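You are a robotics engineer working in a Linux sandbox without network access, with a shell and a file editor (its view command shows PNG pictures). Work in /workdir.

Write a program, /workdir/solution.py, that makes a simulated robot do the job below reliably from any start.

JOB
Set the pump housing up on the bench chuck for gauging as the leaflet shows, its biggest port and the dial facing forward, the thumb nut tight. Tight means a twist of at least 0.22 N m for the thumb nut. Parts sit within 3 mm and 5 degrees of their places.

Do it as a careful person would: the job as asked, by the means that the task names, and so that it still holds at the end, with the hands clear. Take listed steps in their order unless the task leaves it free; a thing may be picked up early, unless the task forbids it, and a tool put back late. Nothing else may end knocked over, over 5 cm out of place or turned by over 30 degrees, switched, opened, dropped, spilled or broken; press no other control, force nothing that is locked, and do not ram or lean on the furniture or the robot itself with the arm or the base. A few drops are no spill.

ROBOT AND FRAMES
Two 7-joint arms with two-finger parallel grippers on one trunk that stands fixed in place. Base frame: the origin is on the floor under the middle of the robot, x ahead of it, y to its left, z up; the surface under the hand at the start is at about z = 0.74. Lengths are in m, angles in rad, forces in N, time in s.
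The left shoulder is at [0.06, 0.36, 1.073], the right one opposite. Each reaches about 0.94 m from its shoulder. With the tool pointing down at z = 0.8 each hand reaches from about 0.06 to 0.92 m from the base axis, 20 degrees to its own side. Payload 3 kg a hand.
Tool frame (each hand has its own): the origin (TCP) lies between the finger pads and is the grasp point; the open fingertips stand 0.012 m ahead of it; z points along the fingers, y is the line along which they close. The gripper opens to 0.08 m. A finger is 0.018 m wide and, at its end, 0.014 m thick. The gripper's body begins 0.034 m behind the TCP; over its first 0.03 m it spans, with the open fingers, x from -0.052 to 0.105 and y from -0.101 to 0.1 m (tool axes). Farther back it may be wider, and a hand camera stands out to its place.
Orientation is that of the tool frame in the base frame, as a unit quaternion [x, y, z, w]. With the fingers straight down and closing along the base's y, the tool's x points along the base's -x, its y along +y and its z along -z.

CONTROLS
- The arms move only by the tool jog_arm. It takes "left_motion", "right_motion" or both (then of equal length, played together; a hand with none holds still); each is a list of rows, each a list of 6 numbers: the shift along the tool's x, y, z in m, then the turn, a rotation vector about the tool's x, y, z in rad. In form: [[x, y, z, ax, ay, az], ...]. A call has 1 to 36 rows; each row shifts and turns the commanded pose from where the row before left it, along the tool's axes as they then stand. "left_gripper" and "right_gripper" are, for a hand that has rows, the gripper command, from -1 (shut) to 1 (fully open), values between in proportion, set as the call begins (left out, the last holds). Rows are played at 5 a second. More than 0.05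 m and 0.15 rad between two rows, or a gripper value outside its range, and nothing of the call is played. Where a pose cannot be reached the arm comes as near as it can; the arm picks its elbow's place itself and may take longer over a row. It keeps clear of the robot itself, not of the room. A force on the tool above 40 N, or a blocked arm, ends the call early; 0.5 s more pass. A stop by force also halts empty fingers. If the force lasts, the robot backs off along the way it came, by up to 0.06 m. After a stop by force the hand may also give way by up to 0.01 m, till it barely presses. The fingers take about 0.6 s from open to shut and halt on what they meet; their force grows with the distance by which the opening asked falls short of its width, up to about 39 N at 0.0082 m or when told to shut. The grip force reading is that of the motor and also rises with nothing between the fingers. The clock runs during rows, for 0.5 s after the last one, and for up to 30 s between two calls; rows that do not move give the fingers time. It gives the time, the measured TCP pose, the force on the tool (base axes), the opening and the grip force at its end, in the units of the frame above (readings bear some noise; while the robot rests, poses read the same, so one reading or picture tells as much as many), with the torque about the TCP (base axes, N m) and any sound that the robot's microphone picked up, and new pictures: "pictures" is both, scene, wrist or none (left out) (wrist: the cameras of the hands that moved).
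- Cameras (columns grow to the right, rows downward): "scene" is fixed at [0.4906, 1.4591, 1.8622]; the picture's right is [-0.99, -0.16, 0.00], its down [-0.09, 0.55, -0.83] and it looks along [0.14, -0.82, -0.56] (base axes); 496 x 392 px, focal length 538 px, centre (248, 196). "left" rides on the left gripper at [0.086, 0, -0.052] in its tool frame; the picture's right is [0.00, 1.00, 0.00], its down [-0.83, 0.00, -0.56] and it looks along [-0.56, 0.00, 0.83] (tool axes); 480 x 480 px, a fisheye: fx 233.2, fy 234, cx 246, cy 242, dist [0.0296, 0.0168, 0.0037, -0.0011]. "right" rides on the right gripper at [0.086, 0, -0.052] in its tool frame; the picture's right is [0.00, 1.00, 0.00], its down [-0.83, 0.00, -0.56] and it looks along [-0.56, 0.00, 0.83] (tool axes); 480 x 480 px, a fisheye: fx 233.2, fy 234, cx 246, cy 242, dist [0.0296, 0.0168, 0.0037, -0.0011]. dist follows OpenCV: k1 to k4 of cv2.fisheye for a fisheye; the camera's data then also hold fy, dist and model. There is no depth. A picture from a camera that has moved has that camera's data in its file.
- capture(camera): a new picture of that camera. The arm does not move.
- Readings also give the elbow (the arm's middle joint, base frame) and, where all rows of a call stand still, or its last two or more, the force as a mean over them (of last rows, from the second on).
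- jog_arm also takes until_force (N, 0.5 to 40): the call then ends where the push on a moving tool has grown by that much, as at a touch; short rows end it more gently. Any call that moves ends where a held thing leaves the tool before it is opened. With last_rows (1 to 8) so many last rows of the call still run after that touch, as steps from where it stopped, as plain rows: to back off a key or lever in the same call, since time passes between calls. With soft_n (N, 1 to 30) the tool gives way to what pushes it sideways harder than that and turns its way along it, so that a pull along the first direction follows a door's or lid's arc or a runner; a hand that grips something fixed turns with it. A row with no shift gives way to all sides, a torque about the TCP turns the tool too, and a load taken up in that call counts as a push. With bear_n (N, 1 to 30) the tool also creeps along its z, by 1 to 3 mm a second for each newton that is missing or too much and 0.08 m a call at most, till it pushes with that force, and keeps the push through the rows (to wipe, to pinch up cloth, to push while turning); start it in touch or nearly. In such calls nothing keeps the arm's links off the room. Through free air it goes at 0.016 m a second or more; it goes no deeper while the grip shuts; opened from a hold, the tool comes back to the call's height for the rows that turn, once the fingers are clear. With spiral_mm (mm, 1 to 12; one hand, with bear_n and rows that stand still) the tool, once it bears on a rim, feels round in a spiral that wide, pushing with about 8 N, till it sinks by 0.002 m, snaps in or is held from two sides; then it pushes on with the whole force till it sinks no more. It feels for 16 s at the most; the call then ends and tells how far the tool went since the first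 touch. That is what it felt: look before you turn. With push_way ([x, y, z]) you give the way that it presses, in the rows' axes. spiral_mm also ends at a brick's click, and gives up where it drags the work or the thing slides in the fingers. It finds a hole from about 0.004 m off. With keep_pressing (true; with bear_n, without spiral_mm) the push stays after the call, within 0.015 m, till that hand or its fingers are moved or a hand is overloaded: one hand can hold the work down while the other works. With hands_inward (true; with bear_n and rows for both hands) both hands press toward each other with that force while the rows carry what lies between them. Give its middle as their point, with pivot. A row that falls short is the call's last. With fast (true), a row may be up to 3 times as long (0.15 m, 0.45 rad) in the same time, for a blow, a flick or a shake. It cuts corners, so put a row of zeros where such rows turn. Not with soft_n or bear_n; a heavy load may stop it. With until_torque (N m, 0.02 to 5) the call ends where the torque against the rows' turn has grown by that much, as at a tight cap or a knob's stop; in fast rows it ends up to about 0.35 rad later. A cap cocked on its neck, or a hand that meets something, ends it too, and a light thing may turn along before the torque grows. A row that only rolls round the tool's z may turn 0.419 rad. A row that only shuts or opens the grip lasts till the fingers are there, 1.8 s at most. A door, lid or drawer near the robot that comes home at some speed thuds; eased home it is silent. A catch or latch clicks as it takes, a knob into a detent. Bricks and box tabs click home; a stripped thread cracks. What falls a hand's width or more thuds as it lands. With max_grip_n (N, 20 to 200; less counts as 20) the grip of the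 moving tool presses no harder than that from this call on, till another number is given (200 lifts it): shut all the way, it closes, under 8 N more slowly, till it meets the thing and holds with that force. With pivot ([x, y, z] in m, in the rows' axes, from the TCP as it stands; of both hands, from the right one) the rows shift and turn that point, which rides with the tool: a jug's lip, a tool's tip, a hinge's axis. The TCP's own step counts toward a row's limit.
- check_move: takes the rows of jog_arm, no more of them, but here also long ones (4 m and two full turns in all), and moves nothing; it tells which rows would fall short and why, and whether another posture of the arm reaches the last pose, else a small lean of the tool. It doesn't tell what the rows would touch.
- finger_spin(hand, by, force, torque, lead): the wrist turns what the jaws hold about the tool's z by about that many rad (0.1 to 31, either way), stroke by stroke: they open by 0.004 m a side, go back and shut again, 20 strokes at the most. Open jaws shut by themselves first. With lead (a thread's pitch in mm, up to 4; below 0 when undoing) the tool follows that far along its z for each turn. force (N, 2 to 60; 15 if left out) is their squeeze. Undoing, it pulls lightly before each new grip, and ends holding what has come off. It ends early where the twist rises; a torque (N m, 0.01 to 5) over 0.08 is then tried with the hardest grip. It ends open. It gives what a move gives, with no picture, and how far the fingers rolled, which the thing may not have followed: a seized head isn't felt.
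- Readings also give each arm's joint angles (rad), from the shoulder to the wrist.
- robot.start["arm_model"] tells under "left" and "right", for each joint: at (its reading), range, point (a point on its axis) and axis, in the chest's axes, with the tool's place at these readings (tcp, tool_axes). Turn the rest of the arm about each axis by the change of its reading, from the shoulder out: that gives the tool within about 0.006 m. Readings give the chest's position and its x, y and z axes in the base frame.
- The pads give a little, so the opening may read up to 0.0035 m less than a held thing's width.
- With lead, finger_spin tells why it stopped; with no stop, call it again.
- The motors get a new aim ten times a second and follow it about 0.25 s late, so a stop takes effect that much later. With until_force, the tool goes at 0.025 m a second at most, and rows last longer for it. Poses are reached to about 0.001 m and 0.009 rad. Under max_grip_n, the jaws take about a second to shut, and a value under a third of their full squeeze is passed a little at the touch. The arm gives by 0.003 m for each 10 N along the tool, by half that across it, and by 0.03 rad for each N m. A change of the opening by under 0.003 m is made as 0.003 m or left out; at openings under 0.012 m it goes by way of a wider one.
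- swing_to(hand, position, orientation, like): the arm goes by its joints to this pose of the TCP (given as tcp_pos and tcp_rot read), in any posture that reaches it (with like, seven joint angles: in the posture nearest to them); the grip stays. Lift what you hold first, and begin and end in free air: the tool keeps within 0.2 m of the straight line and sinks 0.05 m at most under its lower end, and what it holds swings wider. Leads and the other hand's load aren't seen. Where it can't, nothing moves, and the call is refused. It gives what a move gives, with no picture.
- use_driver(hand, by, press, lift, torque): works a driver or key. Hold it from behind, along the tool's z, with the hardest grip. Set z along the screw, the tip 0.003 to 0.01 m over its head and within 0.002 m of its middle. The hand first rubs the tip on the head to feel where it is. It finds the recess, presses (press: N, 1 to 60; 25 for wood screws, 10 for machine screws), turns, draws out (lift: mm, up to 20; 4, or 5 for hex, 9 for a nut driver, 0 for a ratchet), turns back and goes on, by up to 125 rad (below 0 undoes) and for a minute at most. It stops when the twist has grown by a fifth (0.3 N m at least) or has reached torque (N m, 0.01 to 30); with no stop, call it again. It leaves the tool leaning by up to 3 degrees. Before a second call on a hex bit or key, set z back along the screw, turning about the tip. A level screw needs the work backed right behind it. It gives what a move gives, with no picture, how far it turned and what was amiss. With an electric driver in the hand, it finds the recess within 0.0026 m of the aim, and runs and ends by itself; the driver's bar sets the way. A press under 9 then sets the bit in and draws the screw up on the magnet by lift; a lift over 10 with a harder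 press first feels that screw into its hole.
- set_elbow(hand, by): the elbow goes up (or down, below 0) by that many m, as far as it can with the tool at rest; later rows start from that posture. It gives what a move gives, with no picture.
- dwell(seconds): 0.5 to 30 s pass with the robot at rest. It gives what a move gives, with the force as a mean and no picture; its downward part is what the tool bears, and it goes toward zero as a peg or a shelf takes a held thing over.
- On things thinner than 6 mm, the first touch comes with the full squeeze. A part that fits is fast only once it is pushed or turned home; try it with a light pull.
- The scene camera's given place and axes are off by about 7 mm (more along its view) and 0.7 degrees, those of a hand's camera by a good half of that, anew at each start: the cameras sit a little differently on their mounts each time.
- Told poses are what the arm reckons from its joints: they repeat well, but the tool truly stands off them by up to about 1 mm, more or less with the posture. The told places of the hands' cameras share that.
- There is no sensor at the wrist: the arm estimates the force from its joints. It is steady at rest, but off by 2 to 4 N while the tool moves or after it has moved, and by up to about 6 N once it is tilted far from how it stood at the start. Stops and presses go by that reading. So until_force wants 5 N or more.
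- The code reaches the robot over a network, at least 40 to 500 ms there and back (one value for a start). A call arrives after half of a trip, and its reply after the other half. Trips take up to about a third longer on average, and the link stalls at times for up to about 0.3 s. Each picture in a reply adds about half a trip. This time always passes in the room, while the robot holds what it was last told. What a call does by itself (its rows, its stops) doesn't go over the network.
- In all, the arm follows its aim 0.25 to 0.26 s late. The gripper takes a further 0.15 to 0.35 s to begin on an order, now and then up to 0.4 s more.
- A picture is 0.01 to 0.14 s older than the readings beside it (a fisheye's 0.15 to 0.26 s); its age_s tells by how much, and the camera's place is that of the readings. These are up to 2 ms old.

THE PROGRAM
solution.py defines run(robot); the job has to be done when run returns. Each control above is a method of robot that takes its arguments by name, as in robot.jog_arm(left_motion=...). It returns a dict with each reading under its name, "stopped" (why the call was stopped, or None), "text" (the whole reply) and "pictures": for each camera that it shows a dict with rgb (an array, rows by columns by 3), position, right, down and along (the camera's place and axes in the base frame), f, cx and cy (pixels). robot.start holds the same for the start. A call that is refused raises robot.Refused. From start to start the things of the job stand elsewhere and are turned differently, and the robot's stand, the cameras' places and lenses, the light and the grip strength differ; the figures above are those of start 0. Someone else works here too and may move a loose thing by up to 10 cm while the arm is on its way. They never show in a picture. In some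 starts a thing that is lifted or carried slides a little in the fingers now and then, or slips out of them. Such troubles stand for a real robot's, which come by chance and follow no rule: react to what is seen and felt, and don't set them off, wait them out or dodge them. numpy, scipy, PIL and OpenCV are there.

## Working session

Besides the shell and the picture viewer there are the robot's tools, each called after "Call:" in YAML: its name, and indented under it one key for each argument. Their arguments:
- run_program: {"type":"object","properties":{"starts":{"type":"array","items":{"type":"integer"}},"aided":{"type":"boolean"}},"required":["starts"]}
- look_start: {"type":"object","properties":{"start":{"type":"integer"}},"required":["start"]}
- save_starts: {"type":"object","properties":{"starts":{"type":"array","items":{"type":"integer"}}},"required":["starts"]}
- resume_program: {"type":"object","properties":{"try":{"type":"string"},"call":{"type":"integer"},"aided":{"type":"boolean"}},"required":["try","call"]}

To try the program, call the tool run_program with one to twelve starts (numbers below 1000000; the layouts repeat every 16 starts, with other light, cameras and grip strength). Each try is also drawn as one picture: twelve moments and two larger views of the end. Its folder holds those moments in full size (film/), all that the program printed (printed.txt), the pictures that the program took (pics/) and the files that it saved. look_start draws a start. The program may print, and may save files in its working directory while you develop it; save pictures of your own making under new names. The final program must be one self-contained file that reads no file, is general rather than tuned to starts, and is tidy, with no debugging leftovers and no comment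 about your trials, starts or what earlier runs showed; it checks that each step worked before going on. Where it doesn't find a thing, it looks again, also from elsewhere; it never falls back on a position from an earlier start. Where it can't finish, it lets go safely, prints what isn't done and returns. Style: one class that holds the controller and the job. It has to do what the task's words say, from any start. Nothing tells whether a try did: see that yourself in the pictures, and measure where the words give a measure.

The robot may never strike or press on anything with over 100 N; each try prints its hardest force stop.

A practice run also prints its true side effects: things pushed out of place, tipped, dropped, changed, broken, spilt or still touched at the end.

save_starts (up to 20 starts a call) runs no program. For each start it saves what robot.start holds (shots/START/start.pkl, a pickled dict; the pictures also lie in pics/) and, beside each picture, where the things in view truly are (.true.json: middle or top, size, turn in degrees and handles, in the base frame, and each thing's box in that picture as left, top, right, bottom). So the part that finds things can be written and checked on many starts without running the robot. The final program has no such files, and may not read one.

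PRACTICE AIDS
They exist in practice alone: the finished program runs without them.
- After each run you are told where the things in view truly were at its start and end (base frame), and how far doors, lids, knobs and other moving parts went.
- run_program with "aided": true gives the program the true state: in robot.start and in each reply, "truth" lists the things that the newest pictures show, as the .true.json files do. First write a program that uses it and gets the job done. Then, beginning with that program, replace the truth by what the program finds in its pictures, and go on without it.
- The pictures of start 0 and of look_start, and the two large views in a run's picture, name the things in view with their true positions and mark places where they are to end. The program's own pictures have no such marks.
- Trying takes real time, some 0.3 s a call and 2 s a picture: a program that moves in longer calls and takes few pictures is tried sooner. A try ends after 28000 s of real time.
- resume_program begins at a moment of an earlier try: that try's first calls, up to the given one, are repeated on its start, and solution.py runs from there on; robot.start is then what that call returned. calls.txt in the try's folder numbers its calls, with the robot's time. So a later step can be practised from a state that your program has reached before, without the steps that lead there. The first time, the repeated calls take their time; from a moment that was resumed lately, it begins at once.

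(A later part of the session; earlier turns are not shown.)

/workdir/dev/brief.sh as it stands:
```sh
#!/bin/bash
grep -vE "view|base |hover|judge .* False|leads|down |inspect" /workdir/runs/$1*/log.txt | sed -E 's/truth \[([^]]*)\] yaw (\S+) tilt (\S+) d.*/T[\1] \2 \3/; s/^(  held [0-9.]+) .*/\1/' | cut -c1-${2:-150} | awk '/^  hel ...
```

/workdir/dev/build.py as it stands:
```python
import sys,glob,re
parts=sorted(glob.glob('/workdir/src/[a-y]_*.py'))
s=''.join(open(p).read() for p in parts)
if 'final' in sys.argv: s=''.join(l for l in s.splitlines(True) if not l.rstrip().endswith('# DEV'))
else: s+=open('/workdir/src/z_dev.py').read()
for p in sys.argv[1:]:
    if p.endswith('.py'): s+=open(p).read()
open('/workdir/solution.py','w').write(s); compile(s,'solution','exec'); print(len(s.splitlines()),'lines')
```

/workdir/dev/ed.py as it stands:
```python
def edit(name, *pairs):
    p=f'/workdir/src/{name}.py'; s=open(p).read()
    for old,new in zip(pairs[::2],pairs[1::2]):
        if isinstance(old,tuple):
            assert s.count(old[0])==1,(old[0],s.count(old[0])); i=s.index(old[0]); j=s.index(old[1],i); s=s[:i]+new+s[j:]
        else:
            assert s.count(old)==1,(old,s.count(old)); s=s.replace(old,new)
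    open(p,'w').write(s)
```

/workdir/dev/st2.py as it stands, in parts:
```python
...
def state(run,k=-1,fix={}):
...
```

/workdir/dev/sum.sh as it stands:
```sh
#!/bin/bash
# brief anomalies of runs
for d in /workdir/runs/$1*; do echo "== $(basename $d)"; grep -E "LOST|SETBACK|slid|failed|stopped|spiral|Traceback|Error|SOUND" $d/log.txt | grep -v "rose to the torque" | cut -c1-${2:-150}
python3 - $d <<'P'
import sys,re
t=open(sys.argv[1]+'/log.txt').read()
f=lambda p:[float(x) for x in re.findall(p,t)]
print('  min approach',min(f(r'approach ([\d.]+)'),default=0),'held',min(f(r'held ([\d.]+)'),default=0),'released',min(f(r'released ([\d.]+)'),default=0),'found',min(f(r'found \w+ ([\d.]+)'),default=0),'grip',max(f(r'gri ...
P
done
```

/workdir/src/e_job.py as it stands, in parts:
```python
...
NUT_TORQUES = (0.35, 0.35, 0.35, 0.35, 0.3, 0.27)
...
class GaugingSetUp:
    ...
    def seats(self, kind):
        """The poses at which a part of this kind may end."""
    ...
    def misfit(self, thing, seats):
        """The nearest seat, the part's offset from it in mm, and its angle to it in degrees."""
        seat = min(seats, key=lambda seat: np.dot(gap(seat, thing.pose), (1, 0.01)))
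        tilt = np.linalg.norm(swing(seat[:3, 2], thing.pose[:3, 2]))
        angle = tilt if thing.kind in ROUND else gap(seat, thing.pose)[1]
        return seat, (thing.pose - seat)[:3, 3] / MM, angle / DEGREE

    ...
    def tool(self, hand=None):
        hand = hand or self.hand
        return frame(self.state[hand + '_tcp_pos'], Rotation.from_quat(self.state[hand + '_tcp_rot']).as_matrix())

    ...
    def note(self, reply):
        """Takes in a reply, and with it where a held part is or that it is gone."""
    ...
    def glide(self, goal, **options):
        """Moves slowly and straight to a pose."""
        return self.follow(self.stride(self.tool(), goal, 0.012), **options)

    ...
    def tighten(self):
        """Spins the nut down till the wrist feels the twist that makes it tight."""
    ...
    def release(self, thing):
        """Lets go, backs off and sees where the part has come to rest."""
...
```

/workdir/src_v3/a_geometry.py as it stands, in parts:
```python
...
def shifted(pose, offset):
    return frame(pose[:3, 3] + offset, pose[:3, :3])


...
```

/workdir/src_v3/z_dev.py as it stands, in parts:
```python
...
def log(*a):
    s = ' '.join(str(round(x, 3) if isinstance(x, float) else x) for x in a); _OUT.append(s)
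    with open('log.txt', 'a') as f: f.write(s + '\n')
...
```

```bash
cd /workdir; dev/sum.sh 025 260; dev/brief.sh 025_start58 220 | tail -42
```

```text
== 025_start58
  LOST jaw fallen False
SETBACK something has been moved t 113.0
   stopped: stopped in row 6 (left hand): it sank and bears again, or is held from two sides; the commanded pose
  press {'spiral_mm': 4} [-0.40 0.56 0.15 | 0.0 -0.7 0.5] [-0.6, -2.1, -0.1]
   slid 0.66 -> 0.83 [1.70 -0.18 -1.51 | 0.1 -0.5 0.0]
   stopped: stopped in row 4 (right hand): the held thing left the tool; the commanded pose is now the measured 
  LOST disc fallen True
SETBACK the setting disc slipped out of the fingers t 273.6
   slid 0.64 -> 0.8 [1.42 0.29 -1.31 | -0.0 -0.6 0.0]
   slid 0.75 -> 0.83 [1.62 0.37 -1.24 | -0.1 -0.4 -0.0]
   slid 0.73 -> 0.8 [1.64 0.33 -1.17 | -0.1 -0.3 -0.0]
   stopped: stopped in row 4 (right hand): the held thing left the tool; the commanded pose is now the measured 
  LOST nut fallen True
SETBACK the thumb nut slipped out of the fingers t 373.0
  LOST nut fallen True
   travel failed False (0.818 -0.180 0.873 cam 11 z[0.11 0.29]) (0.752 -0.074 1.046 cam 156 z[-0.02 0.01]) [0.396, 0.721, -0.012, 1.068, 0.021, 1.367, 0.808]
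SETBACK the hand did not get to the dial gauge t 734.0
   travel failed False (0.818 -0.180 0.873 cam -169 z[0.11 0.29]) (0.752 -0.074 1.046 cam 156 z[-0.02 0.01]) [0.396, 0.721, -0.012, 1.068, 0.021, 1.367, 0.808]
SETBACK the hand did not get to the dial gauge t 734.0
  min approach 0.0 held 0.46 released 0.19 found 0.66 grip 32.6 base [('arm', 0.03), ('arm', 0.02)] spins 3 insp ['housing 0.79', 'disc 0.77', 'arm 0.7', 'nut 0.58', 'dial 0.73']
== 025_start59
   slid 0.79 -> 0.9 [1.69 0.32 -2.31 | -0.2 -0.9 -0.1]
   slid 0.65 -> 0.84 [1.70 0.39 -2.34 | -0.2 -0.9 -0.1]
   slid 0.56 -> 0.84 [1.75 0.41 -2.31 | -0.3 -0.9 -0.1]
   slid 0.77 -> 0.85 [1.72 0.51 -2.37 | -0.4 -0.9 -0.1]
  min approach 0.59 held 0.51 released 0.59 found 0.69 grip 32.5 base [('chuck', 0.21), ('chuck', 0.21)] spins 3 insp ['housing 0.81', 'disc 0.8', 'arm 0.76', 'nut 0.54', 'dial 0.77']
== 025_start60
   slid 0.73 -> 0.82 [2.50 -0.41 -2.14 | 0.2 -0.7 0.1]
   slid 0.55 -> 0.77 [0.05 0.00 -0.27 | -0.0 -0.3 -0.1]
  min approach 0.63 held 0.54 released 0.63 found 0.67 grip 40.6 base [] spins 3 insp ['housing 0.81', 'disc 0.72', 'arm 0.75', 'nut 0.57', 'dial 0.74']
== 025_start61
   slid 0.71 -> 0.85 [1.29 -0.27 -2.03 | 0.0 -0.9 0.0]
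   slid 0.57 -> 0.71 [1.60 -0.16 -0.06 | -0.1 2.3 0.2]
   slid 0.62 -> 0.72 [0.30 -0.89 5.26 | -0.4 -4.2 -0.1]
  min approach 0.6 held 0.56 released 0.63 found 0.65 grip 26.4 base [('chuck', 0.19), ('chuck', 0.11)] spins 3 insp ['housing 0.78', 'disc 0.71', 'arm 0.67', 'nut 0.64', 'dial 0.72']
== 025_start62
  LOST disc fallen False
SETBACK something has been moved t 300.0
   slid 0.68 -> 0.77 [0.61 -0.05 0.42 | 0.1 2.3 -0.1]
   slid 0.72 -> 0.9 [2.32 0.06 -2.46 | -0.0 -0.8 -0.0]
  min approach 0.0 held 0.58 released 0.65 found 0.68 grip 26.6 base [] spins 3 insp ['housing 0.82', 'disc 0.79', 'arm 0.75', 'nut 0.56', 'dial 0.76']
== 025_start63
   slid 0.69 -> 0.84 [1.11 -0.34 -1.11 | -0.2 -1.1 -0.1]
   slid 0.75 -> 0.85 [1.15 -0.54 -0.85 | 0.0 -0.7 0.0]
   slid 0.7 -> 0.83 [1.15 -0.46 -0.88 | -0.0 -0.8 -0.0]
  LOST nut fallen False
SETBACK something has been moved t 347.2
  min approach 0.0 held 0.56 released 0.6 found 0.65 grip 37.6 base [('chuck', 0.41), ('chuck', 0.42)] spins 3 insp ['housing 0.79', 'disc 0.75', 'arm 0.7', 'nut 0.64', 'dial 0.72']
== 025_start64
   stopped: stopped in row 6 (left hand): it sank and bears again, or is held from two sides; the commanded pose
  press {'spiral_mm': 4} [-1.29 0.59 -1.13 | -0.4 -0.2 0.2] [-2.2, -0.5, 1.3]
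   slid 0.62 -> 0.76 [0.63 0.04 0.70 | 0.3 2.3 -0.2]
   slid 0.63 -> 0.77 [2.16 0.38 -2.29 | -0.1 -0.8 -0.1]
   slid 0.43 -> 0.57 [1.64 -0.48 -1.39 | -0.7 -0.2 0.3]
   slid 0.57 -> 0.72 [1.66 -0.50 -1.39 | -0.4 -0.1 0.4]
   slid 0.54 -> 0.71 [1.63 -0.48 -1.37 | -0.3 -0.1 0.4]
  min approach 0.66 held 0.57 released 0.66 found 0.67 grip 26.6 base [] spins 3 insp ['housing 0.8', 'disc 0.71', 'arm 0.69', 'nut 0.59', 'dial 0.73']
== 025_start65
   stopped: stopped in row 13 (left hand): the held thing left the tool; the commanded pose is now the measured 
  LOST jaw fallen True
SETBACK the top jaw slipped out of the fingers t 201.0
   slid 0.58 -> 0.68 [-0.25 -0.32 0.05 | 0.4 -0.5 0.3]
   stopped: stopped in row 6 (left hand): it sank and bears again, or is held from two sides; the commanded pose
  press {'spiral_mm': 4} [-0.12 -0.07 1.22 | -0.4 -0.7 -0.1] [-0.7, 0.1, 2.7]
   stopped: stopped in row 3 (right hand): the held thing left the tool; the commanded pose is now the measured 
  LOST disc fallen True
SETBACK the setting disc slipped out of the fingers t 408.0
   slid 0.68 -> 0.88 [1.86 0.65 -1.48 | -0.2 -0.9 -0.1]
   slid 0.79 -> 0.9 [1.93 0.59 -1.45 | -0.1 -0.8 -0.1]
   slid 0.79 -> 0.89 [1.89 0.65 -1.47 | -0.2 -0.8 -0.1]
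   slid 0.53 -> 0.75 [-0.27 0.39 0.11 | -0.6 1.6 0.0]
  min approach 0.41 held 0.5 released 0.57 found 0.61 grip 22.4 base [] spins 3 insp ['housing 0.81', 'disc 0.79', 'arm 0.76', 'nut 0.62', 'dial 0.77']
== 025_start66
   slid 0.65 -> 0.79 [1.55 -0.28 -1.35 | -0.2 -0.9 -0.0]
   slid 0.68 -> 0.85 [1.73 -0.22 -1.22 | -0.3 -0.7 -0.1]
   slid 0.69 -> 0.78 [1.75 -0.22 -1.24 | -0.3 -0.7 -0.1]
  LOST arm fallen False
SETBACK something has been moved t 327.7
   slid 0.65 -> 0.76 [-0.12 0.51 -0.06 | -0.7 0.2 0.2]
   stopped: stopped in row 5 (right hand): the held thing left the tool; the commanded pose is now the measured 
  LOST dial fallen True
SETBACK the dial gauge slipped out of the fingers t 591.9
  min approach 0.0 held 0.56 released 0.57 found 0.63 grip 24.4 base [('chuck', 0.44), ('chuck', 0.42)] spins 3 insp ['housing 0.77', 'disc 0.74', 'arm 0.63', 'dial 0.74']
== 025_start67
   stopped: stopped in row 6 (left hand): it sank and bears again, or is held from two sides; the commanded pose
  press {'spiral_mm': 4} [-0.11 0.72 0.54 | -0.1 -0.2 0.3] [-0.4, 0.1, -0.3]
   slid 0.73 -> 0.83 [2.15 -0.06 -1.51 | -0.2 -0.9 -0.1]
   slid 0.74 -> 0.85 [2.13 -0.13 -1.28 | -0.1 -0.7 -0.0]
  min approach 0.66 held 0.43 released 0.61 found 0.65 grip 30.2 base [('chuck', 0.39), ('chuck', 0.38)] spins 3 insp ['housing 0.8', 'disc 0.73', 'arm 0.74', 'nut 0.67', 'dial 0.72']
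== 025_start68
   stopped: stopped in row 3 (left hand): the held thing left the tool; the commanded pose is now the measured o
  LOST jaw fallen True
SETBACK the top jaw slipped out of the fingers t 142.0
   stopped: stopped in row 4 (left hand): the held thing left the tool; the commanded pose is now the measured o
  LOST jaw fallen True
SETBACK the top jaw slipped out of the fingers t 181.9
   stopped: stopped in row 6 (left hand): it sank and bears again, or is held from two sides; the commanded pose
  press {'spiral_mm': 4} [-0.67 1.35 0.43 | -0.3 -1.1 0.2] [-0.5, -1.6, -1.0]
   slid 0.75 -> 0.88 [1.26 0.38 -1.59 | -0.3 -0.6 -0.1]
   slid 0.72 -> 0.83 [1.23 0.39 -1.36 | -0.3 -0.4 -0.1]
   slid 0.75 -> 0.84 [1.32 0.43 -1.35 | -0.3 -0.4 -0.1]
   slid 0.58 -> 0.65 [-2.17 -0.49 -0.10 | -0.3 -1.3 -0.2]
   slid 0.7 -> 0.77 [-1.42 -0.65 -0.75 | 0.0 -0.2 -0.3]
   slid 0.52 -> 0.59 [-0.55 -1.36 -0.17 | 1.1 0.0 -0.1]
   slid 0.51 -> 0.59 [-0.02 -1.21 -0.42 | 0.8 0.0 -0.1]
  min approach 0.67 held 0.54 released 0.61 found 0.65 grip 41.4 base [] spins 3 insp ['housing 0.82', 'disc 0.77', 'arm 0.74', 'nut 0.5', 'dial 0.77']
== 025_start69
   stopped: stopped in row 6 (left hand): it sank and bears again, or is held from two sides; the commanded pose
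  press {'spiral_mm': 4} [-0.83 0.75 1.03 | -0.3 -0.6 0.3] [-1.2, 1.4, 1.5]
   slid 0.68 -> 0.83 [1.41 -0.72 -1.45 | -0.3 -0.7 0.0]
   slid 0.56 -> 0.82 [1.59 -0.73 -1.28 | -0.2 -0.5 0.2]
   slid 0.47 -> 0.74 [1.46 -0.82 -1.27 | -0.1 -0.5 0.2]
   slid 0.66 -> 0.81 [1.45 -0.71 -1.39 | -0.2 -0.7 0.1]
  min approach 0.63 held 0.44 released 0.63 found 0.62 grip 38.3 base [('chuck', 0.0), ('chuck', 0.0)] spins 3 insp ['housing 0.78', 'disc 0.69', 'arm 0.66', 'nut 0.63', 'dial 0.69']
SETBACK the thumb nut slipped out of the fingers t 373.0
  found nut 0.71 (637.2 -306.6 767.7 yaw 180.0 up[-0.0 0.0 -1.00]) T[0.637, -0.307, 0.754] 79.0 180
PLAN nut right False 3.94 pick (0.634 -0.307 0.759 cam 180 z[0.42 -0.00]) place (0.644 -0.300 0.764 cam -180 z[-0.68 0.00]) t 397.6
  ... a0.76 a0.65
 gripped 33.0 31.9 [-0.32 -0.57 -0.27 | -0.5 0.2 -0.1]
  ... 0.5 0.54 0.54
  released 0.19 0.0 (652.0 -298.1 755.5 yaw -1.4 up[-57.3 1.4 0.00])
  released 0.19 0.12 (652.0 -298.1 755.5 yaw -1.4 up[-57.3 1.3 0.00])
  released 0.19 0.12 (652.0 -298.0 755.7 yaw -1.0 up[-57.3 0.9 0.00])
  LOST nut fallen True
  found nut 0.76 (670.5 -304.9 748.3 yaw -0.7 up[-52.0 0.8 0.42]) T[0.657, -0.305, 0.755] 147.0 64
PLAN nut right False 2.35 pick (0.649 -0.305 0.763 cam 179 z[0.43 -0.01]) place (0.684 -0.298 0.765 cam -150 z[-0.56 -0.32]) t 490.7
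  ... a0.64 a0.44
 gripped 32.5 31.7 [-0.83 -0.50 -1.01 | -0.0 -0.2 0.5]
  ... 0.46 0.57 0.55
  released 0.51 0.0 (680.7 -299.6 738.9 yaw 30.1 up[0.0 -0.0 1.00])
  released 0.82 0.65 (680.6 -300.0 738.7 yaw 30.1 up[0.0 0.0 1.00])
  released 0.82 0.81 (680.6 -299.8 739.0 yaw 30.1 up[0.0 0.0 1.00])
PLAN nut right True 0.39 pick (0.681 -0.300 0.760 cam -150 z[-0.00 -0.00]) place (0.760 -0.077 1.000 cam 180 z[0.00 -0.00]) t 526.1
  ... a0.75 a0.68
 gripped 32.5 31.9 [-0.19 0.61 0.29 | -0.3 -0.1 0.0]
  ... 0.6 0.59 0.65
  press {} [-0.75 0.59 7.15 | 0.1 0.2 0.1] [-5.0, -2.3, 10.3]
  spin 17.628 [0.761, -0.077, 1.0042] 614.6
  spin 15.708 [0.76, -0.0773, 1.0009] 678.8
   stopped: the twist at the wrist rose to the torque asked for
  spin 6.65 [0.7517, -0.0732, 1.0015] 730.1
  released 0.69 0.0 (759.6 -76.8 978.2 yaw 29.9 up[0.1 -0.2 1.00])
  judge nut True [-0.18 0.18 -0.55 | 0.2 0.1 0.0] T[0.76, -0.077, 0.993] 171.0 0
PLAN dial right True 1.94 pick (0.823 -0.167 0.831 cam 11 z[0.11 0.29]) place (0.758 0.018 1.021 cam -3 z[0.17 0.25]) t 731.5
   travel failed False (0.818 -0.180 0.873 cam 11 z[0.11 0.29]) (0.752 -0.074 1.046 cam 156 z[-0.02 0.01]) [0.396, 0.721, -0.012, 1.068, 0.021, 1.367, 0.808]
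SETBACK the hand did not get to the dial gauge t 734.0
PLAN dial right True 2.02 pick (0.823 -0.167 0.831 cam -169 z[0.11 0.29]) place (0.758 0.018 1.021 cam 177 z[0.17 0.25]) t 734.0
   travel failed False (0.818 -0.180 0.873 cam -169 z[0.11 0.29]) (0.752 -0.074 1.046 cam 156 z[-0.02 0.01]) [0.396, 0.721, -0.012, 1.068, 0.021, 1.367, 0.808]
SETBACK the hand did not get to the dial gauge t 734.0
PLAN dial right True 2.68 pick (0.824 -0.166 0.826 cam 104 z[-0.12 0.49]) place (0.760 0.019 1.016 cam 90 z[0.00 0.50]) t 734.0
  ... a0.49
 gripped 22.7 32.6 [0.35 -0.50 0.46 | 0.1 0.2 -0.2]
  ... 0.52 0.51 0.49
  press {} [0.21 -0.52 -0.67 | 0.3 0.3 0.2] [-3.5, -2.4, 8.3]
  released 0.48 0.0 (760.3 19.7 1011.8 yaw 0.2 up[0.5 -0.9 1.00])
  judge dial True [0.44 -0.38 -1.08 | 1.0 0.5 0.2] T[0.76, 0.02, 0.991] -90.0 0
```

```bash
cd /workdir; for d in runs/025*; do echo $(basename $d) $(grep " spin " $d/log.txt | cut -c8- | tr '\n' '|'); done; grep -H "PLAN dial" runs/*start{10,26,42}/log.txt | cut -c1-200; grep -n -A22 "finger_spin" runs/025_start58/replies.txt | tail -26 | cut -c1-300
```

```text
025_start58 17.628 [0.761, -0.077, 1.0042] 614.6|15.708 [0.76, -0.0773, 1.0009] 678.8|6.65 [0.7517, -0.0732, 1.0015] 730.1|
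025_start59 19.024 [0.7596, -0.0772, 1.0042] 455.8|15.708 [0.7598, -0.077, 1.0005] 520.6|3.211 [0.7596, -0.0776, 0.9998] 556.2|
025_start60 19.024 [0.7599, -0.0774, 1.0056] 440.9|15.708 [0.7586, -0.0767, 1.0023] 506.8|3.211 [0.7601, -0.0766, 1.0015] 542.7|
025_start61 17.104 [0.7594, -0.0766, 1.0038] 384.1|15.708 [0.7597, -0.077, 1.0011] 448.6|4.992 [0.7594, -0.0764, 0.9997] 486.6|
025_start62 17.104 [0.7603, -0.0765, 1.0039] 471.4|15.708 [0.7597, -0.0762, 1.0003] 536.3|4.992 [0.7601, -0.0765, 0.9998] 573.9|
025_start63 19.024 [0.7597, -0.0766, 1.0031] 447.2|15.708 [0.7604, -0.0755, 0.9992] 513.7|3.211 [0.7596, -0.0763, 0.9986] 549.8|
025_start64 17.104 [0.7609, -0.0767, 1.0039] 376.4|15.708 [0.7601, -0.0776, 1.0016] 439.8|4.992 [0.7603, -0.077, 1.0] 476.8|
025_start65 18.85 [0.7598, -0.0766, 1.0032] 598.2|15.882 [0.7599, -0.0775, 1.0006] 659.3|3.211 [0.7599, -0.0775, 0.9997] 692.6|
025_start66 18.151 [0.7604, -0.078, 1.0053] 468.4|15.708 [0.7603, -0.078, 1.0033] 533.0|4.084 [0.7605, -0.0783, 1.0024] 569.6|
025_start67 19.024 [0.7602, -0.0773, 1.0036] 409.2|15.708 [0.7601, -0.077, 1.0007] 474.2|3.211 [0.7602, -0.0766, 0.9997] 509.8|
025_start68 17.104 [0.7589, -0.0768, 1.0031] 465.1|15.708 [0.7602, -0.0779, 0.9999] 529.9|5.358 [0.7616, -0.0767, 0.9982] 568.8|
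025_start69 19.024 [0.7602, -0.0781, 1.0041] 393.5|15.708 [0.7598, -0.0774, 1.0027] 458.5|3.194 [0.76, -0.0768, 1.0015] 494.1|
runs/016_start42/log.txt:PLAN dial right True 2.15 pick (0.823 -0.166 0.828 cam -169 z[0.11 0.29]) place (0.759 0.019 1.017 cam 178 z[0.17 0.25]) t 553.5
runs/016_start42/log.txt:PLAN dial right True 2.7 pick (0.824 -0.166 0.827 cam 104 z[-0.12 0.49]) place (0.760 0.019 1.016 cam 90 z[-0.00 0.50]) t 555.9
4513-chest axes: [[1.0, 0.0, 0.0], [0.0, 1.0, 0.0], [0.0, 0.0, 1.0]]
4514-fingers rolled: 15.708
--
4517:282 finger_spin {'hand': 'right', 'by': 31, 'force': 20, 'torque': 0.35, 'lead': 1.25}
4518-t: 730.1
4519-left_tcp_pos: [0.4805, 0.3997, 1.0983]
4520-left_tcp_rot: [0.001, 1.0, -0.001, 0.0]
4521-left_ft_force: [0.5, -1.6, 0.0]
4522-left_mean force: [0.55, -1.59, 0.11]
4523-left_torque: [0.15, 0.13, 0.01]
4524-left_width: 0.0215
4525-left_grip_force: 0.1
4526-left_joint angles: [-0.63, -0.457, 0.482, 2.412, 0.229, 1.15, -0.286]
4527-left_elbow: [0.023, 0.2861, 1.3889]
4528-right_tcp_pos: [0.7517, -0.0732, 1.0015]
4529-right_tcp_rot: [0.211, 0.978, 0.002, -0.009]
4530-right_ft_force: [-0.2, 0.0, 0.5]
4531-right_mean force: [-0.06, 0.0, 0.18]
4532-right_torque: [0.11, -0.22, 0.18]
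4533-right_width: 0.0505
4534-right_grip_force: 0.1
4535-right_joint angles: [0.398, 0.733, -0.012, 1.157, 0.021, 1.262, 0.806]
4536-right_elbow: [0.312, -0.2552, 1.252]
4537-chest position: [0.0, -0.0001, 1.0728]
4538-chest axes: [[1.0, 0.0, 0.0], [0.0, 1.0, 0.0], [0.0, 0.0, 1.0]]
4539-fingers rolled: 6.65grep: runs/*start10/log.txt: No such file or directory
grep: runs/*start26/log.txt: No such file or directory
```

```bash
cd /workdir; dev/brief.sh 025_start66 220 | tail -22; grep -c "dwell" runs/025*/calls.txt
```

```text
  ... 0.62 0.6 0.56
  press {} [-0.32 -0.45 7.27 | 0.1 0.1 -0.4] [-1.4, 0.4, 10.2]
  spin 18.151 [0.7604, -0.078, 1.0053] 468.4
  spin 15.708 [0.7603, -0.078, 1.0033] 533.0
   stopped: the twist at the wrist rose to the torque asked for
  spin 4.084 [0.7605, -0.0783, 1.0024] 569.6
  released 0.67 0.0 (760.7 -79.1 979.1 yaw 60.0 up[-0.5 1.7 1.00])
  judge nut True [0.03 -1.17 -0.01 | -1.6 -0.5 0.0] T[0.76, -0.077, 0.993] -130.0 0
PLAN dial right True 0.75 pick (0.801 -0.304 0.827 cam -19 z[0.33 -0.11]) place (0.759 0.019 1.017 cam -0 z[0.34 -0.00]) t 571.3
  ... a0.69
 gripped 56.3 24.1 [0.23 0.80 1.07 | 0.3 -0.2 0.0]
   stopped: stopped in row 5 (right hand): the held thing left the tool; the commanded pose is now the measured 
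  LOST dial fallen True
SETBACK the dial gauge slipped out of the fingers t 591.9
  found dial 0.63 (801.0 -304.1 824.2 yaw -18.9 up[-0.1 0.0 1.00]) T[0.801, -0.303, 0.802] -109.0 0
PLAN dial right True 0.76 pick (0.800 -0.304 0.828 cam -19 z[0.33 -0.11]) place (0.759 0.019 1.017 cam -0 z[0.34 -0.00]) t 606.7
  ... a0.72
 gripped 56.3 24.0 [0.69 0.02 0.55 | -0.1 0.4 0.3]
  ... 0.81 0.67 0.67
  press {} [-0.50 -0.02 1.01 | 0.0 -0.6 -0.0] [0.5, -3.0, 8.3]
  released 0.7 0.0 (761.8 19.1 1012.6 yaw -0.3 up[-0.3 -0.7 1.00])
  judge dial True [1.03 -0.03 -0.72 | 0.8 -0.4 -0.3] T[0.76, 0.02, 0.991] -90.0 0
runs/025_start58/calls.txt:2
runs/025_start59/calls.txt:0
runs/025_start60/calls.txt:0
runs/025_start61/calls.txt:0
runs/025_start62/calls.txt:0
runs/025_start63/calls.txt:0
runs/025_start64/calls.txt:0
runs/025_start65/calls.txt:2
runs/025_start66/calls.txt:1
runs/025_start67/calls.txt:0
runs/025_start68/calls.txt:2
runs/025_start69/calls.txt:0
```

```bash
cd /workdir; grep -n "finger_spin" runs/025_start58/calls.txt runs/025_start59/calls.txt | cut -c1-200; sed -n 4539,4545p runs/025_start58/replies.txt; grep -A26 "finger_spin" runs/025_start59/replies.txt | tail -27 | grep -E "right_(width|torque|tcp)|rolled|stopped|twist"
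cat > solution.py <<'P'
import numpy as np
from scipy.spatial.transform import Rotation
def run(robot):
    s = robot.start
    def show(tag, s):
        nut = [t for t in s.get('truth') or [] if 'nut' in t['name']]
        print(tag, s['t'], s['right_tcp_pos'], 'w', s['right_width'], 'grip', s['right_grip_force'], 'tq', s['right_torque'], s.get('fingers rolled'), s['stopped'] and s['stopped'][:70], [(n['centre'], n['yaw']) for n in nut])
    show('start', s)
    s = robot.jog_arm(right_motion=[[0]*6], pictures='wrist'); show('look', s)
    R = Rotation.from_quat(s['right_tcp_rot']).as_matrix()
    d = np.array([0.760, -0.077, s['right_tcp_pos'][2]]) - s['right_tcp_pos']
    s = robot.jog_arm(right_motion=[list(R.T @ d / 2) + [0, 0, 0]] * 2, until_force=8, pictures='wrist'); show('centred', s)
    for k in range(2):
        s = robot.finger_spin(hand='right', by=31, force=20, torque=0.35, lead=1.25); show('spin', s)
        s = robot.jog_arm(right_motion=[[0]*6], pictures='wrist'); show('look', s)
P
```

```text
runs/025_start58/calls.txt:280:280 614.6 s finger_spin
runs/025_start58/calls.txt:281:281 678.8 s finger_spin
runs/025_start58/calls.txt:282:282 730.1 s finger_spin
runs/025_start59/calls.txt:199:199 455.8 s finger_spin
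runs/025_start59/calls.txt:200:200 520.6 s finger_spin
runs/025_start59/calls.txt:201:201 556.2 s finger_spin
fingers rolled: 6.65
strokes: 6
stopped: the twist at the wrist rose to the torque asked for

283 jog_arm {'right_motion': 4}
t: 731.5
left_tcp_pos: [0.4806, 0.3997, 1.0982]
right_tcp_pos: [0.7596, -0.0776, 0.9998]
right_tcp_rot: [-0.616, 0.788, -0.003, -0.005]
right_torque: [0.08, -0.17, 0.02]
right_width: 0.0505
fingers rolled: 3.211
stopped: the twist at the wrist rose to the torque asked for
```

Call:
resume_program:
  try: "025_start58"
  call: 282
  aided: true

```text
start 58: the program ran to its end; ended at 823 s after 6 calls; force stops 0; side effects: none; picture: runs/026_start58/film.png
truly, at the start (base frame, m): top jaw middle [0.574, 0.099, 0.754], turned -63.0 degrees; top jaw middle [0.663, 0.255, 0.754], turned -99.0 degrees; top jaw middle [0.695, 0.183, 0.754], turned -65.0 degrees; pump housing middle [0.841, 0.376, 0.784], turned -70.0 degrees; setting disc middle [0.623, -0.096, 0.775], turned -76.0 degrees; gauge arm middle [0.725, -0.266, 0.747], turned -88.0 degrees; dial gauge middle [0.823, -0.165, 0.802], turned -76.0 degrees; thumb nut middle [0.651, -0.252, 0.754], turned -98.0 degrees
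truly, at the end (base frame, m): top jaw middle [0.73, 0.02, 0.827], turned -180.0 degrees; top jaw middle [0.775, 0.046, 0.827], turned 60.0 degrees; top jaw middle [0.775, -0.006, 0.827], turned -59.0 degrees; pump housing middle [0.757, 0.02, 0.874], turned -103.0 degrees; setting disc middle [0.76, 0.021, 0.899], turned 152.0 degrees; gauge arm middle [0.76, -0.029, 0.972], turned -90.0 degrees; dial gauge middle [0.823, -0.165, 0.802], turned -76.0 degrees; thumb nut middle [0.76, -0.077, 0.993], turned 169.0 degrees; gauge rest middle [0.824, -0.165, 0.765], turned -76.0 degrees; leaflet middle [1.069, 0.117, 0.873], turned -86.0 degrees
start 730.1 [0.7518, -0.0733, 1.0016] w 0.0505 grip 0.1 tq [0.11, -0.22, 0.18] 6.65 the twist at the wrist rose to the torque asked for [([0.76, -0.077, 0.993], 171.0)]
look 730.9 [0.7518, -0.0733, 1.0017] w 0.0505 grip 0.1 tq [0.12, -0.22, 0.17] None None [([0.76, -0.077, 0.993], 171.0)]
centred 731.9 [0.76, -0.0775, 1.002] w 0.0505 grip 0.0 tq [-0.14, -0.21, 0.28] None None [([0.76, -0.077, 0.993], 171.0)]
spin 806.8 [0.7602, -0.0773, 1.0028] w 0.0503 grip 0.0 tq [-0.06, -0.06, 0.05] 6.336 the twist at the wrist rose to the torque asked for [([0.76, -0.077, 0.993], 169.0)]
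look 807.6 [0.7602, -0.0773, 1.0029] w 0.0503 grip 0.0 tq [-0.06, -0.06, 0.05] None None [([0.76, -0.077, 0.993], 169.0)]
spin 821.8 [0.76, -0.077, 1.0027] w 0.0517 grip 0.0 tq [0.11, -0.02, 0.09] 0.314 the twist at the wrist rose to the torque asked for [([0.76, -0.077, 0.993], 169.0)]
look 822.5 [0.76, -0.077, 1.0028] w 0.0517 grip 0.0 tq [0.09, 0.0, 0.09] None None [([0.76, -0.077, 0.993], 169.0)]
```

```bash
cd /workdir/dev; python3 - <<'P'
from ed import edit
edit('e_job',("    def tighten(self):","    def release(self, thing):"),'''    def tighten(self):
        """Spins the nut down till the wrist, centred over it, feels the twist that makes it tight."""
        nut = self.load
        self.load = None
        nut.pose = self.misfit(nut, self.seats('nut'))[0]
        for torque in NUT_TORQUES:
            self.note(self.robot.finger_spin(hand=self.hand, by=31, force=20, torque=torque, lead=1.25))
            log('  spin', self.state['fingers rolled'], self.state[self.hand + '_tcp_pos'], self.state['t'])  # DEV
            self.nut_tight = 'rose to the torque' in (self.state['stopped'] or '')
            drift = (self.tool() - nut.pose)[:3, 3] * (1, 1, 0)
            if np.linalg.norm(drift) > 0.004:
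                self.glide(shifted(self.tool(), -drift), until_force=8)
            elif self.state['stopped']:
                break

''')
P
cd /workdir; python3 dev/build.py; sed -i 's/grep -E "LOST|SETBACK|slid|failed|stopped|spiral|Traceback|Error|SOUND"/grep -E "SETBACK|failed|stopped|Traceback|Error|SOUND|SWUNG"/; s/grep -v "rose to the torque"/grep -vE "rose to the torque|sank and bears|held thing left"/' dev/sum.sh
```

```text
1770 lines
```

Call:
run_program:
  starts: [70,71,72,73,74,75,76,77,78,79,80,81]
  aided: true

```text
start 70: the program ran to its end; ended at 666 s after 226 calls; force stops 0; side effects: none; picture: runs/027_start70/film.png
truly, at the start (base frame, m): top jaw middle [0.607, 0.191, 0.754], turned -85.0 degrees; top jaw middle [0.657, 0.231, 0.754], turned -108.0 degrees; top jaw middle [0.779, 0.153, 0.754], turned -88.0 degrees; pump housing middle [0.809, 0.391, 0.784], turned -81.0 degrees; setting disc middle [0.637, -0.133, 0.775], turned -109.0 degrees; gauge arm middle [0.729, -0.242, 0.747], turned -75.0 degrees; dial gauge middle [0.824, -0.288, 0.802], turned -74.0 degrees; thumb nut middle [0.742, -0.356, 0.754], turned -96.0 degrees
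truly, at the end (base frame, m): top jaw middle [0.73, 0.02, 0.827], turned -179.0 degrees; top jaw middle [0.775, 0.046, 0.827], turned 60.0 degrees; top jaw middle [0.775, -0.006, 0.827], turned -60.0 degrees; pump housing middle [0.757, 0.02, 0.874], turned -102.0 degrees; setting disc middle [0.76, 0.021, 0.899], turned 115.0 degrees; gauge arm middle [0.76, -0.029, 0.972], turned -90.0 degrees; dial gauge middle [0.759, 0.02, 0.991], turned -90.0 degrees; thumb nut middle [0.76, -0.077, 0.993], turned -122.0 degrees
Setback: the fingers cannot get at the top jaw.
The set-up is complete.
real s 953 cpu 63 views 73

start 71: the program ran to its end; ended at 587 s after 231 calls; force stops 0; side effects: none; picture: runs/027_start71/film.png
truly, at the start (base frame, m): top jaw middle [0.631, 0.084, 0.754], turned -111.0 degrees; top jaw middle [0.71, 0.156, 0.754], turned -79.0 degrees; top jaw middle [0.663, 0.238, 0.754], turned -65.0 degrees; pump housing middle [0.742, 0.357, 0.784], turned -89.0 degrees; setting disc middle [0.602, -0.125, 0.775], turned -83.0 degrees; gauge arm middle [0.713, -0.256, 0.747], turned -71.0 degrees; dial gauge middle [0.839, -0.254, 0.802], turned -124.0 degrees; thumb nut middle [0.568, -0.311, 0.754], turned -73.0 degrees
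truly, at the end (base frame, m): top jaw middle [0.775, -0.006, 0.827], turned -59.0 degrees; top jaw middle [0.775, 0.046, 0.827], turned 60.0 degrees; top jaw middle [0.73, 0.02, 0.827], turned -180.0 degrees; pump housing middle [0.758, 0.02, 0.874], turned -103.0 degrees; setting disc middle [0.76, 0.021, 0.899], turned 113.0 degrees; gauge arm middle [0.76, -0.029, 0.972], turned -90.0 degrees; dial gauge middle [0.759, 0.02, 0.991], turned -90.0 degrees; thumb nut middle [0.76, -0.077, 0.993], turned -97.0 degrees
The set-up is complete.
real s 874 cpu 66 views 73

start 72: the program ran to its end; ended at 839 s after 284 calls; force stops 0; side effects: none; picture: runs/027_start72/film.png
truly, at the start (base frame, m): top jaw middle [0.559, 0.214, 0.754], turned -67.0 degrees; top jaw middle [0.551, 0.127, 0.754], turned -98.0 degrees; top jaw middle [0.667, 0.231, 0.754], turned -69.0 degrees; pump housing middle [0.766, 0.37, 0.784], turned -106.0 degrees; setting disc middle [0.617, -0.054, 0.775], turned -98.0 degrees; gauge arm middle [0.662, -0.198, 0.747], turned -119.0 degrees; dial gauge middle [0.81, -0.248, 0.802], turned -55.0 degrees; thumb nut middle [0.686, -0.3, 0.754], turned -104.0 degrees
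truly, at the end (base frame, m): top jaw middle [0.775, -0.006, 0.827], turned -60.0 degrees; top jaw middle [0.73, 0.02, 0.827], turned -180.0 degrees; top jaw middle [0.775, 0.046, 0.827], turned 60.0 degrees; pump housing middle [0.758, 0.019, 0.874], turned -103.0 degrees; setting disc middle [0.76, 0.02, 0.899], turned -98.0 degrees; gauge arm middle [0.76, -0.029, 0.972], turned -90.0 degrees; dial gauge middle [0.76, 0.02, 0.991], turned -90.0 degrees; thumb nut middle [0.76, -0.077, 0.993], turned -132.0 degrees
Setback: the top jaw slipped out of the fingers.
Setback: the top jaw slipped out of the fingers.
Setback: something has been moved.
Setback: the top jaw slipped out of the fingers.
Setback: the pump housing slipped out of the fingers.
Setback: the dial gauge slipped out of the fingers.
The set-up is complete.
real s 1082 cpu 124 views 90

start 73: the program ran to its end; ended at 584 s after 235 calls; force stops 0; side effects: none; picture: runs/027_start73/film.png
truly, at the start (base frame, m): top jaw middle [0.569, 0.142, 0.754], turned -117.0 degrees; top jaw middle [0.632, 0.142, 0.754], turned -116.0 degrees; top jaw middle [0.804, 0.2, 0.754], turned -115.0 degrees; pump housing middle [0.836, 0.338, 0.784], turned -87.0 degrees; setting disc middle [0.615, -0.105, 0.775], turned -114.0 degrees; gauge arm middle [0.772, -0.272, 0.747], turned -96.0 degrees; dial gauge middle [0.854, -0.26, 0.802], turned -69.0 degrees; thumb nut middle [0.608, -0.337, 0.754], turned -88.0 degrees; gauge rest middle [0.855, -0.26, 0.765], turned -69.0 degrees
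truly, at the end (base frame, m): top jaw middle [0.775, 0.046, 0.827], turned 60.0 degrees; top jaw middle [0.775, -0.006, 0.827], turned -60.0 degrees; top jaw middle [0.73, 0.02, 0.827], turned -180.0 degrees; pump housing middle [0.758, 0.02, 0.874], turned -102.0 degrees; setting disc middle [0.761, 0.021, 0.899], turned 95.0 degrees; gauge arm middle [0.76, -0.029, 0.972], turned -90.0 degrees; dial gauge middle [0.76, 0.02, 0.991], turned -90.0 degrees; thumb nut middle [0.76, -0.077, 0.993], turned -116.0 degrees
Setback: something has been moved.
The set-up is complete.
real s 886 cpu 63 views 77

start 74: the program ran to its end; ended at 882 s after 352 calls; force stops 0; side effects: none; picture: runs/027_start74/film.png
truly, at the start (base frame, m): top jaw middle [0.574, 0.099, 0.754], turned -63.0 degrees; top jaw middle [0.663, 0.255, 0.754], turned -99.0 degrees; top jaw middle [0.695, 0.183, 0.754], turned -65.0 degrees; pump housing middle [0.841, 0.376, 0.784], turned -70.0 degrees; setting disc middle [0.623, -0.096, 0.775], turned -76.0 degrees; gauge arm middle [0.725, -0.266, 0.747], turned -88.0 degrees; dial gauge middle [0.823, -0.165, 0.802], turned -76.0 degrees; thumb nut middle [0.651, -0.252, 0.754], turned -98.0 degrees
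truly, at the end (base frame, m): top jaw middle [0.73, 0.02, 0.827], turned 180.0 degrees; top jaw middle [0.775, 0.046, 0.827], turned 60.0 degrees; top jaw middle [0.775, -0.006, 0.827], turned -59.0 degrees; pump housing middle [0.758, 0.019, 0.874], turned -102.0 degrees; setting disc middle [0.761, 0.02, 0.899], turned 159.0 degrees; gauge arm middle [0.76, -0.029, 0.972], turned -90.0 degrees; dial gauge middle [0.76, 0.02, 0.991], turned -90.0 degrees; thumb nut middle [0.76, -0.077, 0.993], turned -105.0 degrees
Setback: the top jaw slipped out of the fingers.
Setback: the top jaw slipped out of the fingers.
Setback: the pump housing slipped out of the fingers.
Setback: the thumb nut slipped out of the fingers.
Setback: the hand did not get to the dial gauge.
Setback: the hand did not get to the dial gauge.
The set-up is complete.
real s 1266 cpu 173 views 113

start 75: the program ran to its end; ended at 873 s after 341 calls; force stops 0; side effects: none; picture: runs/027_start75/film.png
truly, at the start (base frame, m): top jaw middle [0.601, 0.202, 0.754], turned -111.0 degrees; top jaw middle [0.695, 0.138, 0.754], turned -115.0 degrees; top jaw middle [0.766, 0.19, 0.754], turned -100.0 degrees; pump housing middle [0.765, 0.403, 0.784], turned -101.0 degrees; setting disc middle [0.634, -0.117, 0.775], turned -68.0 degrees; gauge arm middle [0.743, -0.25, 0.747], turned -59.0 degrees; dial gauge middle [0.838, -0.167, 0.802], turned -82.0 degrees; thumb nut middle [0.623, -0.224, 0.754], turned -93.0 degrees
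truly, at the end (base frame, m): top jaw middle [0.775, -0.006, 0.827], turned -60.0 degrees; top jaw middle [0.73, 0.02, 0.827], turned 179.0 degrees; top jaw middle [0.775, 0.046, 0.827], turned 60.0 degrees; pump housing middle [0.758, 0.019, 0.874], turned -102.0 degrees; setting disc middle [0.761, 0.019, 0.899], turned 36.0 degrees; gauge arm middle [0.76, -0.029, 0.972], turned -91.0 degrees; dial gauge middle [0.76, 0.02, 0.991], turned -90.0 degrees; thumb nut middle [0.76, -0.077, 0.993], turned 119.0 degrees
Setback: the thumb nut slipped out of the fingers.
Setback: something has been moved.
Setback: something has been moved.
The set-up is complete.
real s 1208 cpu 155 views 114

start 76: the program ran to its end; ended at 629 s after 244 calls; force stops 0; side effects: none; picture: runs/027_start76/film.png
truly, at the start (base frame, m): top jaw middle [0.58, 0.199, 0.754], turned -76.0 degrees; top jaw middle [0.554, 0.102, 0.754], turned -107.0 degrees; top jaw middle [0.855, 0.225, 0.754], turned -101.0 degrees; pump housing middle [0.748, 0.391, 0.784], turned -43.0 degrees; setting disc middle [0.591, -0.087, 0.775], turned -71.0 degrees; gauge arm middle [0.712, -0.215, 0.747], turned -56.0 degrees; dial gauge middle [0.845, -0.292, 0.802], turned -73.0 degrees; thumb nut middle [0.6, -0.211, 0.754], turned -76.0 degrees; gauge rest middle [0.845, -0.292, 0.765], turned -73.0 degrees
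truly, at the end (base frame, m): top jaw middle [0.73, 0.02, 0.827], turned -180.0 degrees; top jaw middle [0.775, 0.046, 0.827], turned 60.0 degrees; top jaw middle [0.775, -0.006, 0.827], turned -60.0 degrees; pump housing middle [0.757, 0.02, 0.874], turned -102.0 degrees; setting disc middle [0.76, 0.02, 0.899], turned 79.0 degrees; gauge arm middle [0.76, -0.029, 0.972], turned -90.0 degrees; dial gauge middle [0.76, 0.02, 0.991], turned -91.0 degrees; thumb nut middle [0.76, -0.077, 0.993], turned -104.0 degrees
Setback: the top jaw slipped out of the fingers.
The set-up is complete.
real s 931 cpu 70 views 79

start 77: the program ran to its end; ended at 773 s after 273 calls; force stops 0; side effects: none; picture: runs/027_start77/film.png
truly, at the start (base frame, m): top jaw middle [0.601, 0.142, 0.754], turned -105.0 degrees; top jaw middle [0.662, 0.134, 0.754], turned -79.0 degrees; top jaw middle [0.744, 0.14, 0.754], turned -95.0 degrees; pump housing middle [0.747, 0.359, 0.784], turned -69.0 degrees; setting disc middle [0.612, -0.055, 0.775], turned -92.0 degrees; gauge arm middle [0.746, -0.19, 0.747], turned -85.0 degrees; dial gauge middle [0.826, -0.243, 0.802], turned -94.0 degrees; thumb nut middle [0.665, -0.198, 0.754], turned -80.0 degrees; gauge rest middle [0.826, -0.243, 0.765], turned -94.0 degrees
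truly, at the end (base frame, m): top jaw middle [0.775, 0.046, 0.827], turned 60.0 degrees; top jaw middle [0.73, 0.02, 0.827], turned -180.0 degrees; top jaw middle [0.775, -0.006, 0.827], turned -60.0 degrees; pump housing middle [0.757, 0.02, 0.874], turned -102.0 degrees; setting disc middle [0.759, 0.02, 0.899], turned -89.0 degrees; gauge arm middle [0.76, -0.029, 0.972], turned -90.0 degrees; dial gauge middle [1.021, -0.294, 0.751], turned -111.0 degrees; thumb nut middle [0.76, -0.077, 0.993], turned -107.0 degrees
Setback: the pump housing slipped out of the fingers.
Setback: the pump housing slipped out of the fingers.
Setback: the dial gauge slipped out of the fingers.
Setback: the fingers cannot get at the dial gauge.
Setback: the fingers cannot get at the dial gauge.
Setback: the fingers cannot get at the dial gauge.
Setback: the fingers cannot get at the dial gauge.
Setback: the fingers cannot get at the dial gauge.
Setback: the fingers cannot get at the dial gauge.
Setback: the fingers cannot get at the dial gauge.
Setback: the fingers cannot get at the dial gauge.
Setback: the fingers cannot get at the dial gauge.
Setback: the fingers cannot get at the dial gauge.
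Setback: the fingers cannot get at the dial gauge.
Setback: the fingers cannot get at the dial gauge.
Stopped: the dial gauge could not be fitted.
Not in place: dial gauge.
real s 1114 cpu 170 views 94

start 78: the program ran to its end; ended at 620 s after 225 calls; force stops 0; side effects: none; picture: runs/027_start78/film.png
truly, at the start (base frame, m): top jaw middle [0.699, 0.14, 0.754], turned -86.0 degrees; top jaw middle [0.809, 0.244, 0.754], turned -68.0 degrees; top jaw middle [0.815, 0.145, 0.754], turned -83.0 degrees; pump housing middle [0.719, 0.388, 0.784], turned -109.0 degrees; setting disc middle [0.605, -0.097, 0.775], turned -91.0 degrees; gauge arm middle [0.634, -0.208, 0.747], turned -52.0 degrees; dial gauge middle [0.83, -0.306, 0.802], turned -68.0 degrees; thumb nut middle [0.721, -0.242, 0.754], turned -62.0 degrees; gauge rest middle [0.831, -0.306, 0.765], turned -68.0 degrees
truly, at the end (base frame, m): top jaw middle [0.775, -0.006, 0.827], turned -60.0 degrees; top jaw middle [0.775, 0.046, 0.827], turned 60.0 degrees; top jaw middle [0.73, 0.02, 0.827], turned 180.0 degrees; pump housing middle [0.758, 0.02, 0.874], turned -103.0 degrees; setting disc middle [0.761, 0.02, 0.899], turned 104.0 degrees; gauge arm middle [0.76, -0.029, 0.972], turned -91.0 degrees; dial gauge middle [0.761, 0.02, 0.991], turned -90.0 degrees; thumb nut middle [0.76, -0.077, 0.993], turned -84.0 degrees
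The set-up is complete.
real s 888 cpu 62 views 73

start 79: the program ran to its end; ended at 581 s after 227 calls; force stops 0; side effects: none; picture: runs/027_start79/film.png
truly, at the start (base frame, m): top jaw middle [0.614, 0.252, 0.754], turned -53.0 degrees; top jaw middle [0.637, 0.103, 0.754], turned -114.0 degrees; top jaw middle [0.702, 0.277, 0.754], turned -94.0 degrees; pump housing middle [0.681, 0.389, 0.784], turned -84.0 degrees; setting disc middle [0.596, -0.136, 0.775], turned -121.0 degrees; gauge arm middle [0.755, -0.189, 0.747], turned -100.0 degrees; dial gauge middle [0.843, -0.262, 0.802], turned -104.0 degrees; thumb nut middle [0.628, -0.282, 0.754], turned -87.0 degrees
truly, at the end (base frame, m): top jaw middle [0.73, 0.02, 0.827], turned -179.0 degrees; top jaw middle [0.775, -0.006, 0.827], turned -60.0 degrees; top jaw middle [0.775, 0.046, 0.827], turned 60.0 degrees; pump housing middle [0.757, 0.019, 0.874], turned -102.0 degrees; setting disc middle [0.76, 0.019, 0.899], turned 45.0 degrees; gauge arm middle [0.76, -0.029, 0.972], turned -90.0 degrees; dial gauge middle [0.759, 0.02, 0.991], turned -90.0 degrees; thumb nut middle [0.76, -0.077, 0.993], turned -113.0 degrees
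The set-up is complete.
real s 894 cpu 66 views 73

start 80: the program ran to its end; ended at 691 s after 269 calls; force stops 0; side effects: none; picture: runs/027_start80/film.png
truly, at the start (base frame, m): top jaw middle [0.648, 0.136, 0.754], turned -103.0 degrees; top jaw middle [0.645, 0.24, 0.754], turned -100.0 degrees; top jaw middle [0.829, 0.204, 0.754], turned -87.0 degrees; pump housing middle [0.637, 0.36, 0.784], turned -83.0 degrees; setting disc middle [0.607, -0.072, 0.775], turned -71.0 degrees; gauge arm middle [0.696, -0.225, 0.747], turned -65.0 degrees; dial gauge middle [0.802, -0.271, 0.802], turned -81.0 degrees; thumb nut middle [0.665, -0.365, 0.754], turned -125.0 degrees
truly, at the end (base frame, m): top jaw middle [0.775, 0.046, 0.827], turned 60.0 degrees; top jaw middle [0.73, 0.02, 0.827], turned 180.0 degrees; top jaw middle [0.775, -0.006, 0.827], turned -60.0 degrees; pump housing middle [0.758, 0.019, 0.874], turned -102.0 degrees; setting disc middle [0.761, 0.02, 0.899], turned 48.0 degrees; gauge arm middle [0.76, -0.029, 0.972], turned -90.0 degrees; dial gauge middle [0.76, 0.02, 0.991], turned -90.0 degrees; thumb nut middle [0.76, -0.077, 0.993], turned -42.0 degrees
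Setback: the thumb nut slipped out of the fingers.
The set-up is complete.
real s 994 cpu 85 views 90

start 81: the program ran to its end; ended at 647 s after 220 calls; force stops 0; side effects: none; picture: runs/027_start81/film.png
truly, at the start (base frame, m): top jaw middle [0.629, 0.095, 0.754], turned -120.0 degrees; top jaw middle [0.795, 0.229, 0.754], turned -95.0 degrees; top jaw middle [0.69, 0.173, 0.754], turned -51.0 degrees; pump housing middle [0.632, 0.364, 0.784], turned -64.0 degrees; setting disc middle [0.574, -0.127, 0.775], turned -91.0 degrees; gauge arm middle [0.793, -0.205, 0.747], turned -121.0 degrees; dial gauge middle [0.816, -0.323, 0.802], turned -85.0 degrees; thumb nut middle [0.583, -0.324, 0.754], turned -91.0 degrees
truly, at the end (base frame, m): top jaw middle [0.73, 0.02, 0.827], turned -180.0 degrees; top jaw middle [0.775, 0.046, 0.827], turned 60.0 degrees; top jaw middle [0.775, -0.006, 0.827], turned -60.0 degrees; pump housing middle [0.757, 0.02, 0.874], turned -102.0 degrees; setting disc middle [0.76, 0.02, 0.899], turned 118.0 degrees; gauge arm middle [0.76, -0.029, 0.972], turned -90.0 degrees; dial gauge middle [0.76, 0.02, 0.991], turned -90.0 degrees; thumb nut middle [0.76, -0.077, 0.993], turned -116.0 degrees
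The set-up is complete.
real s 912 cpu 60 views 72
```

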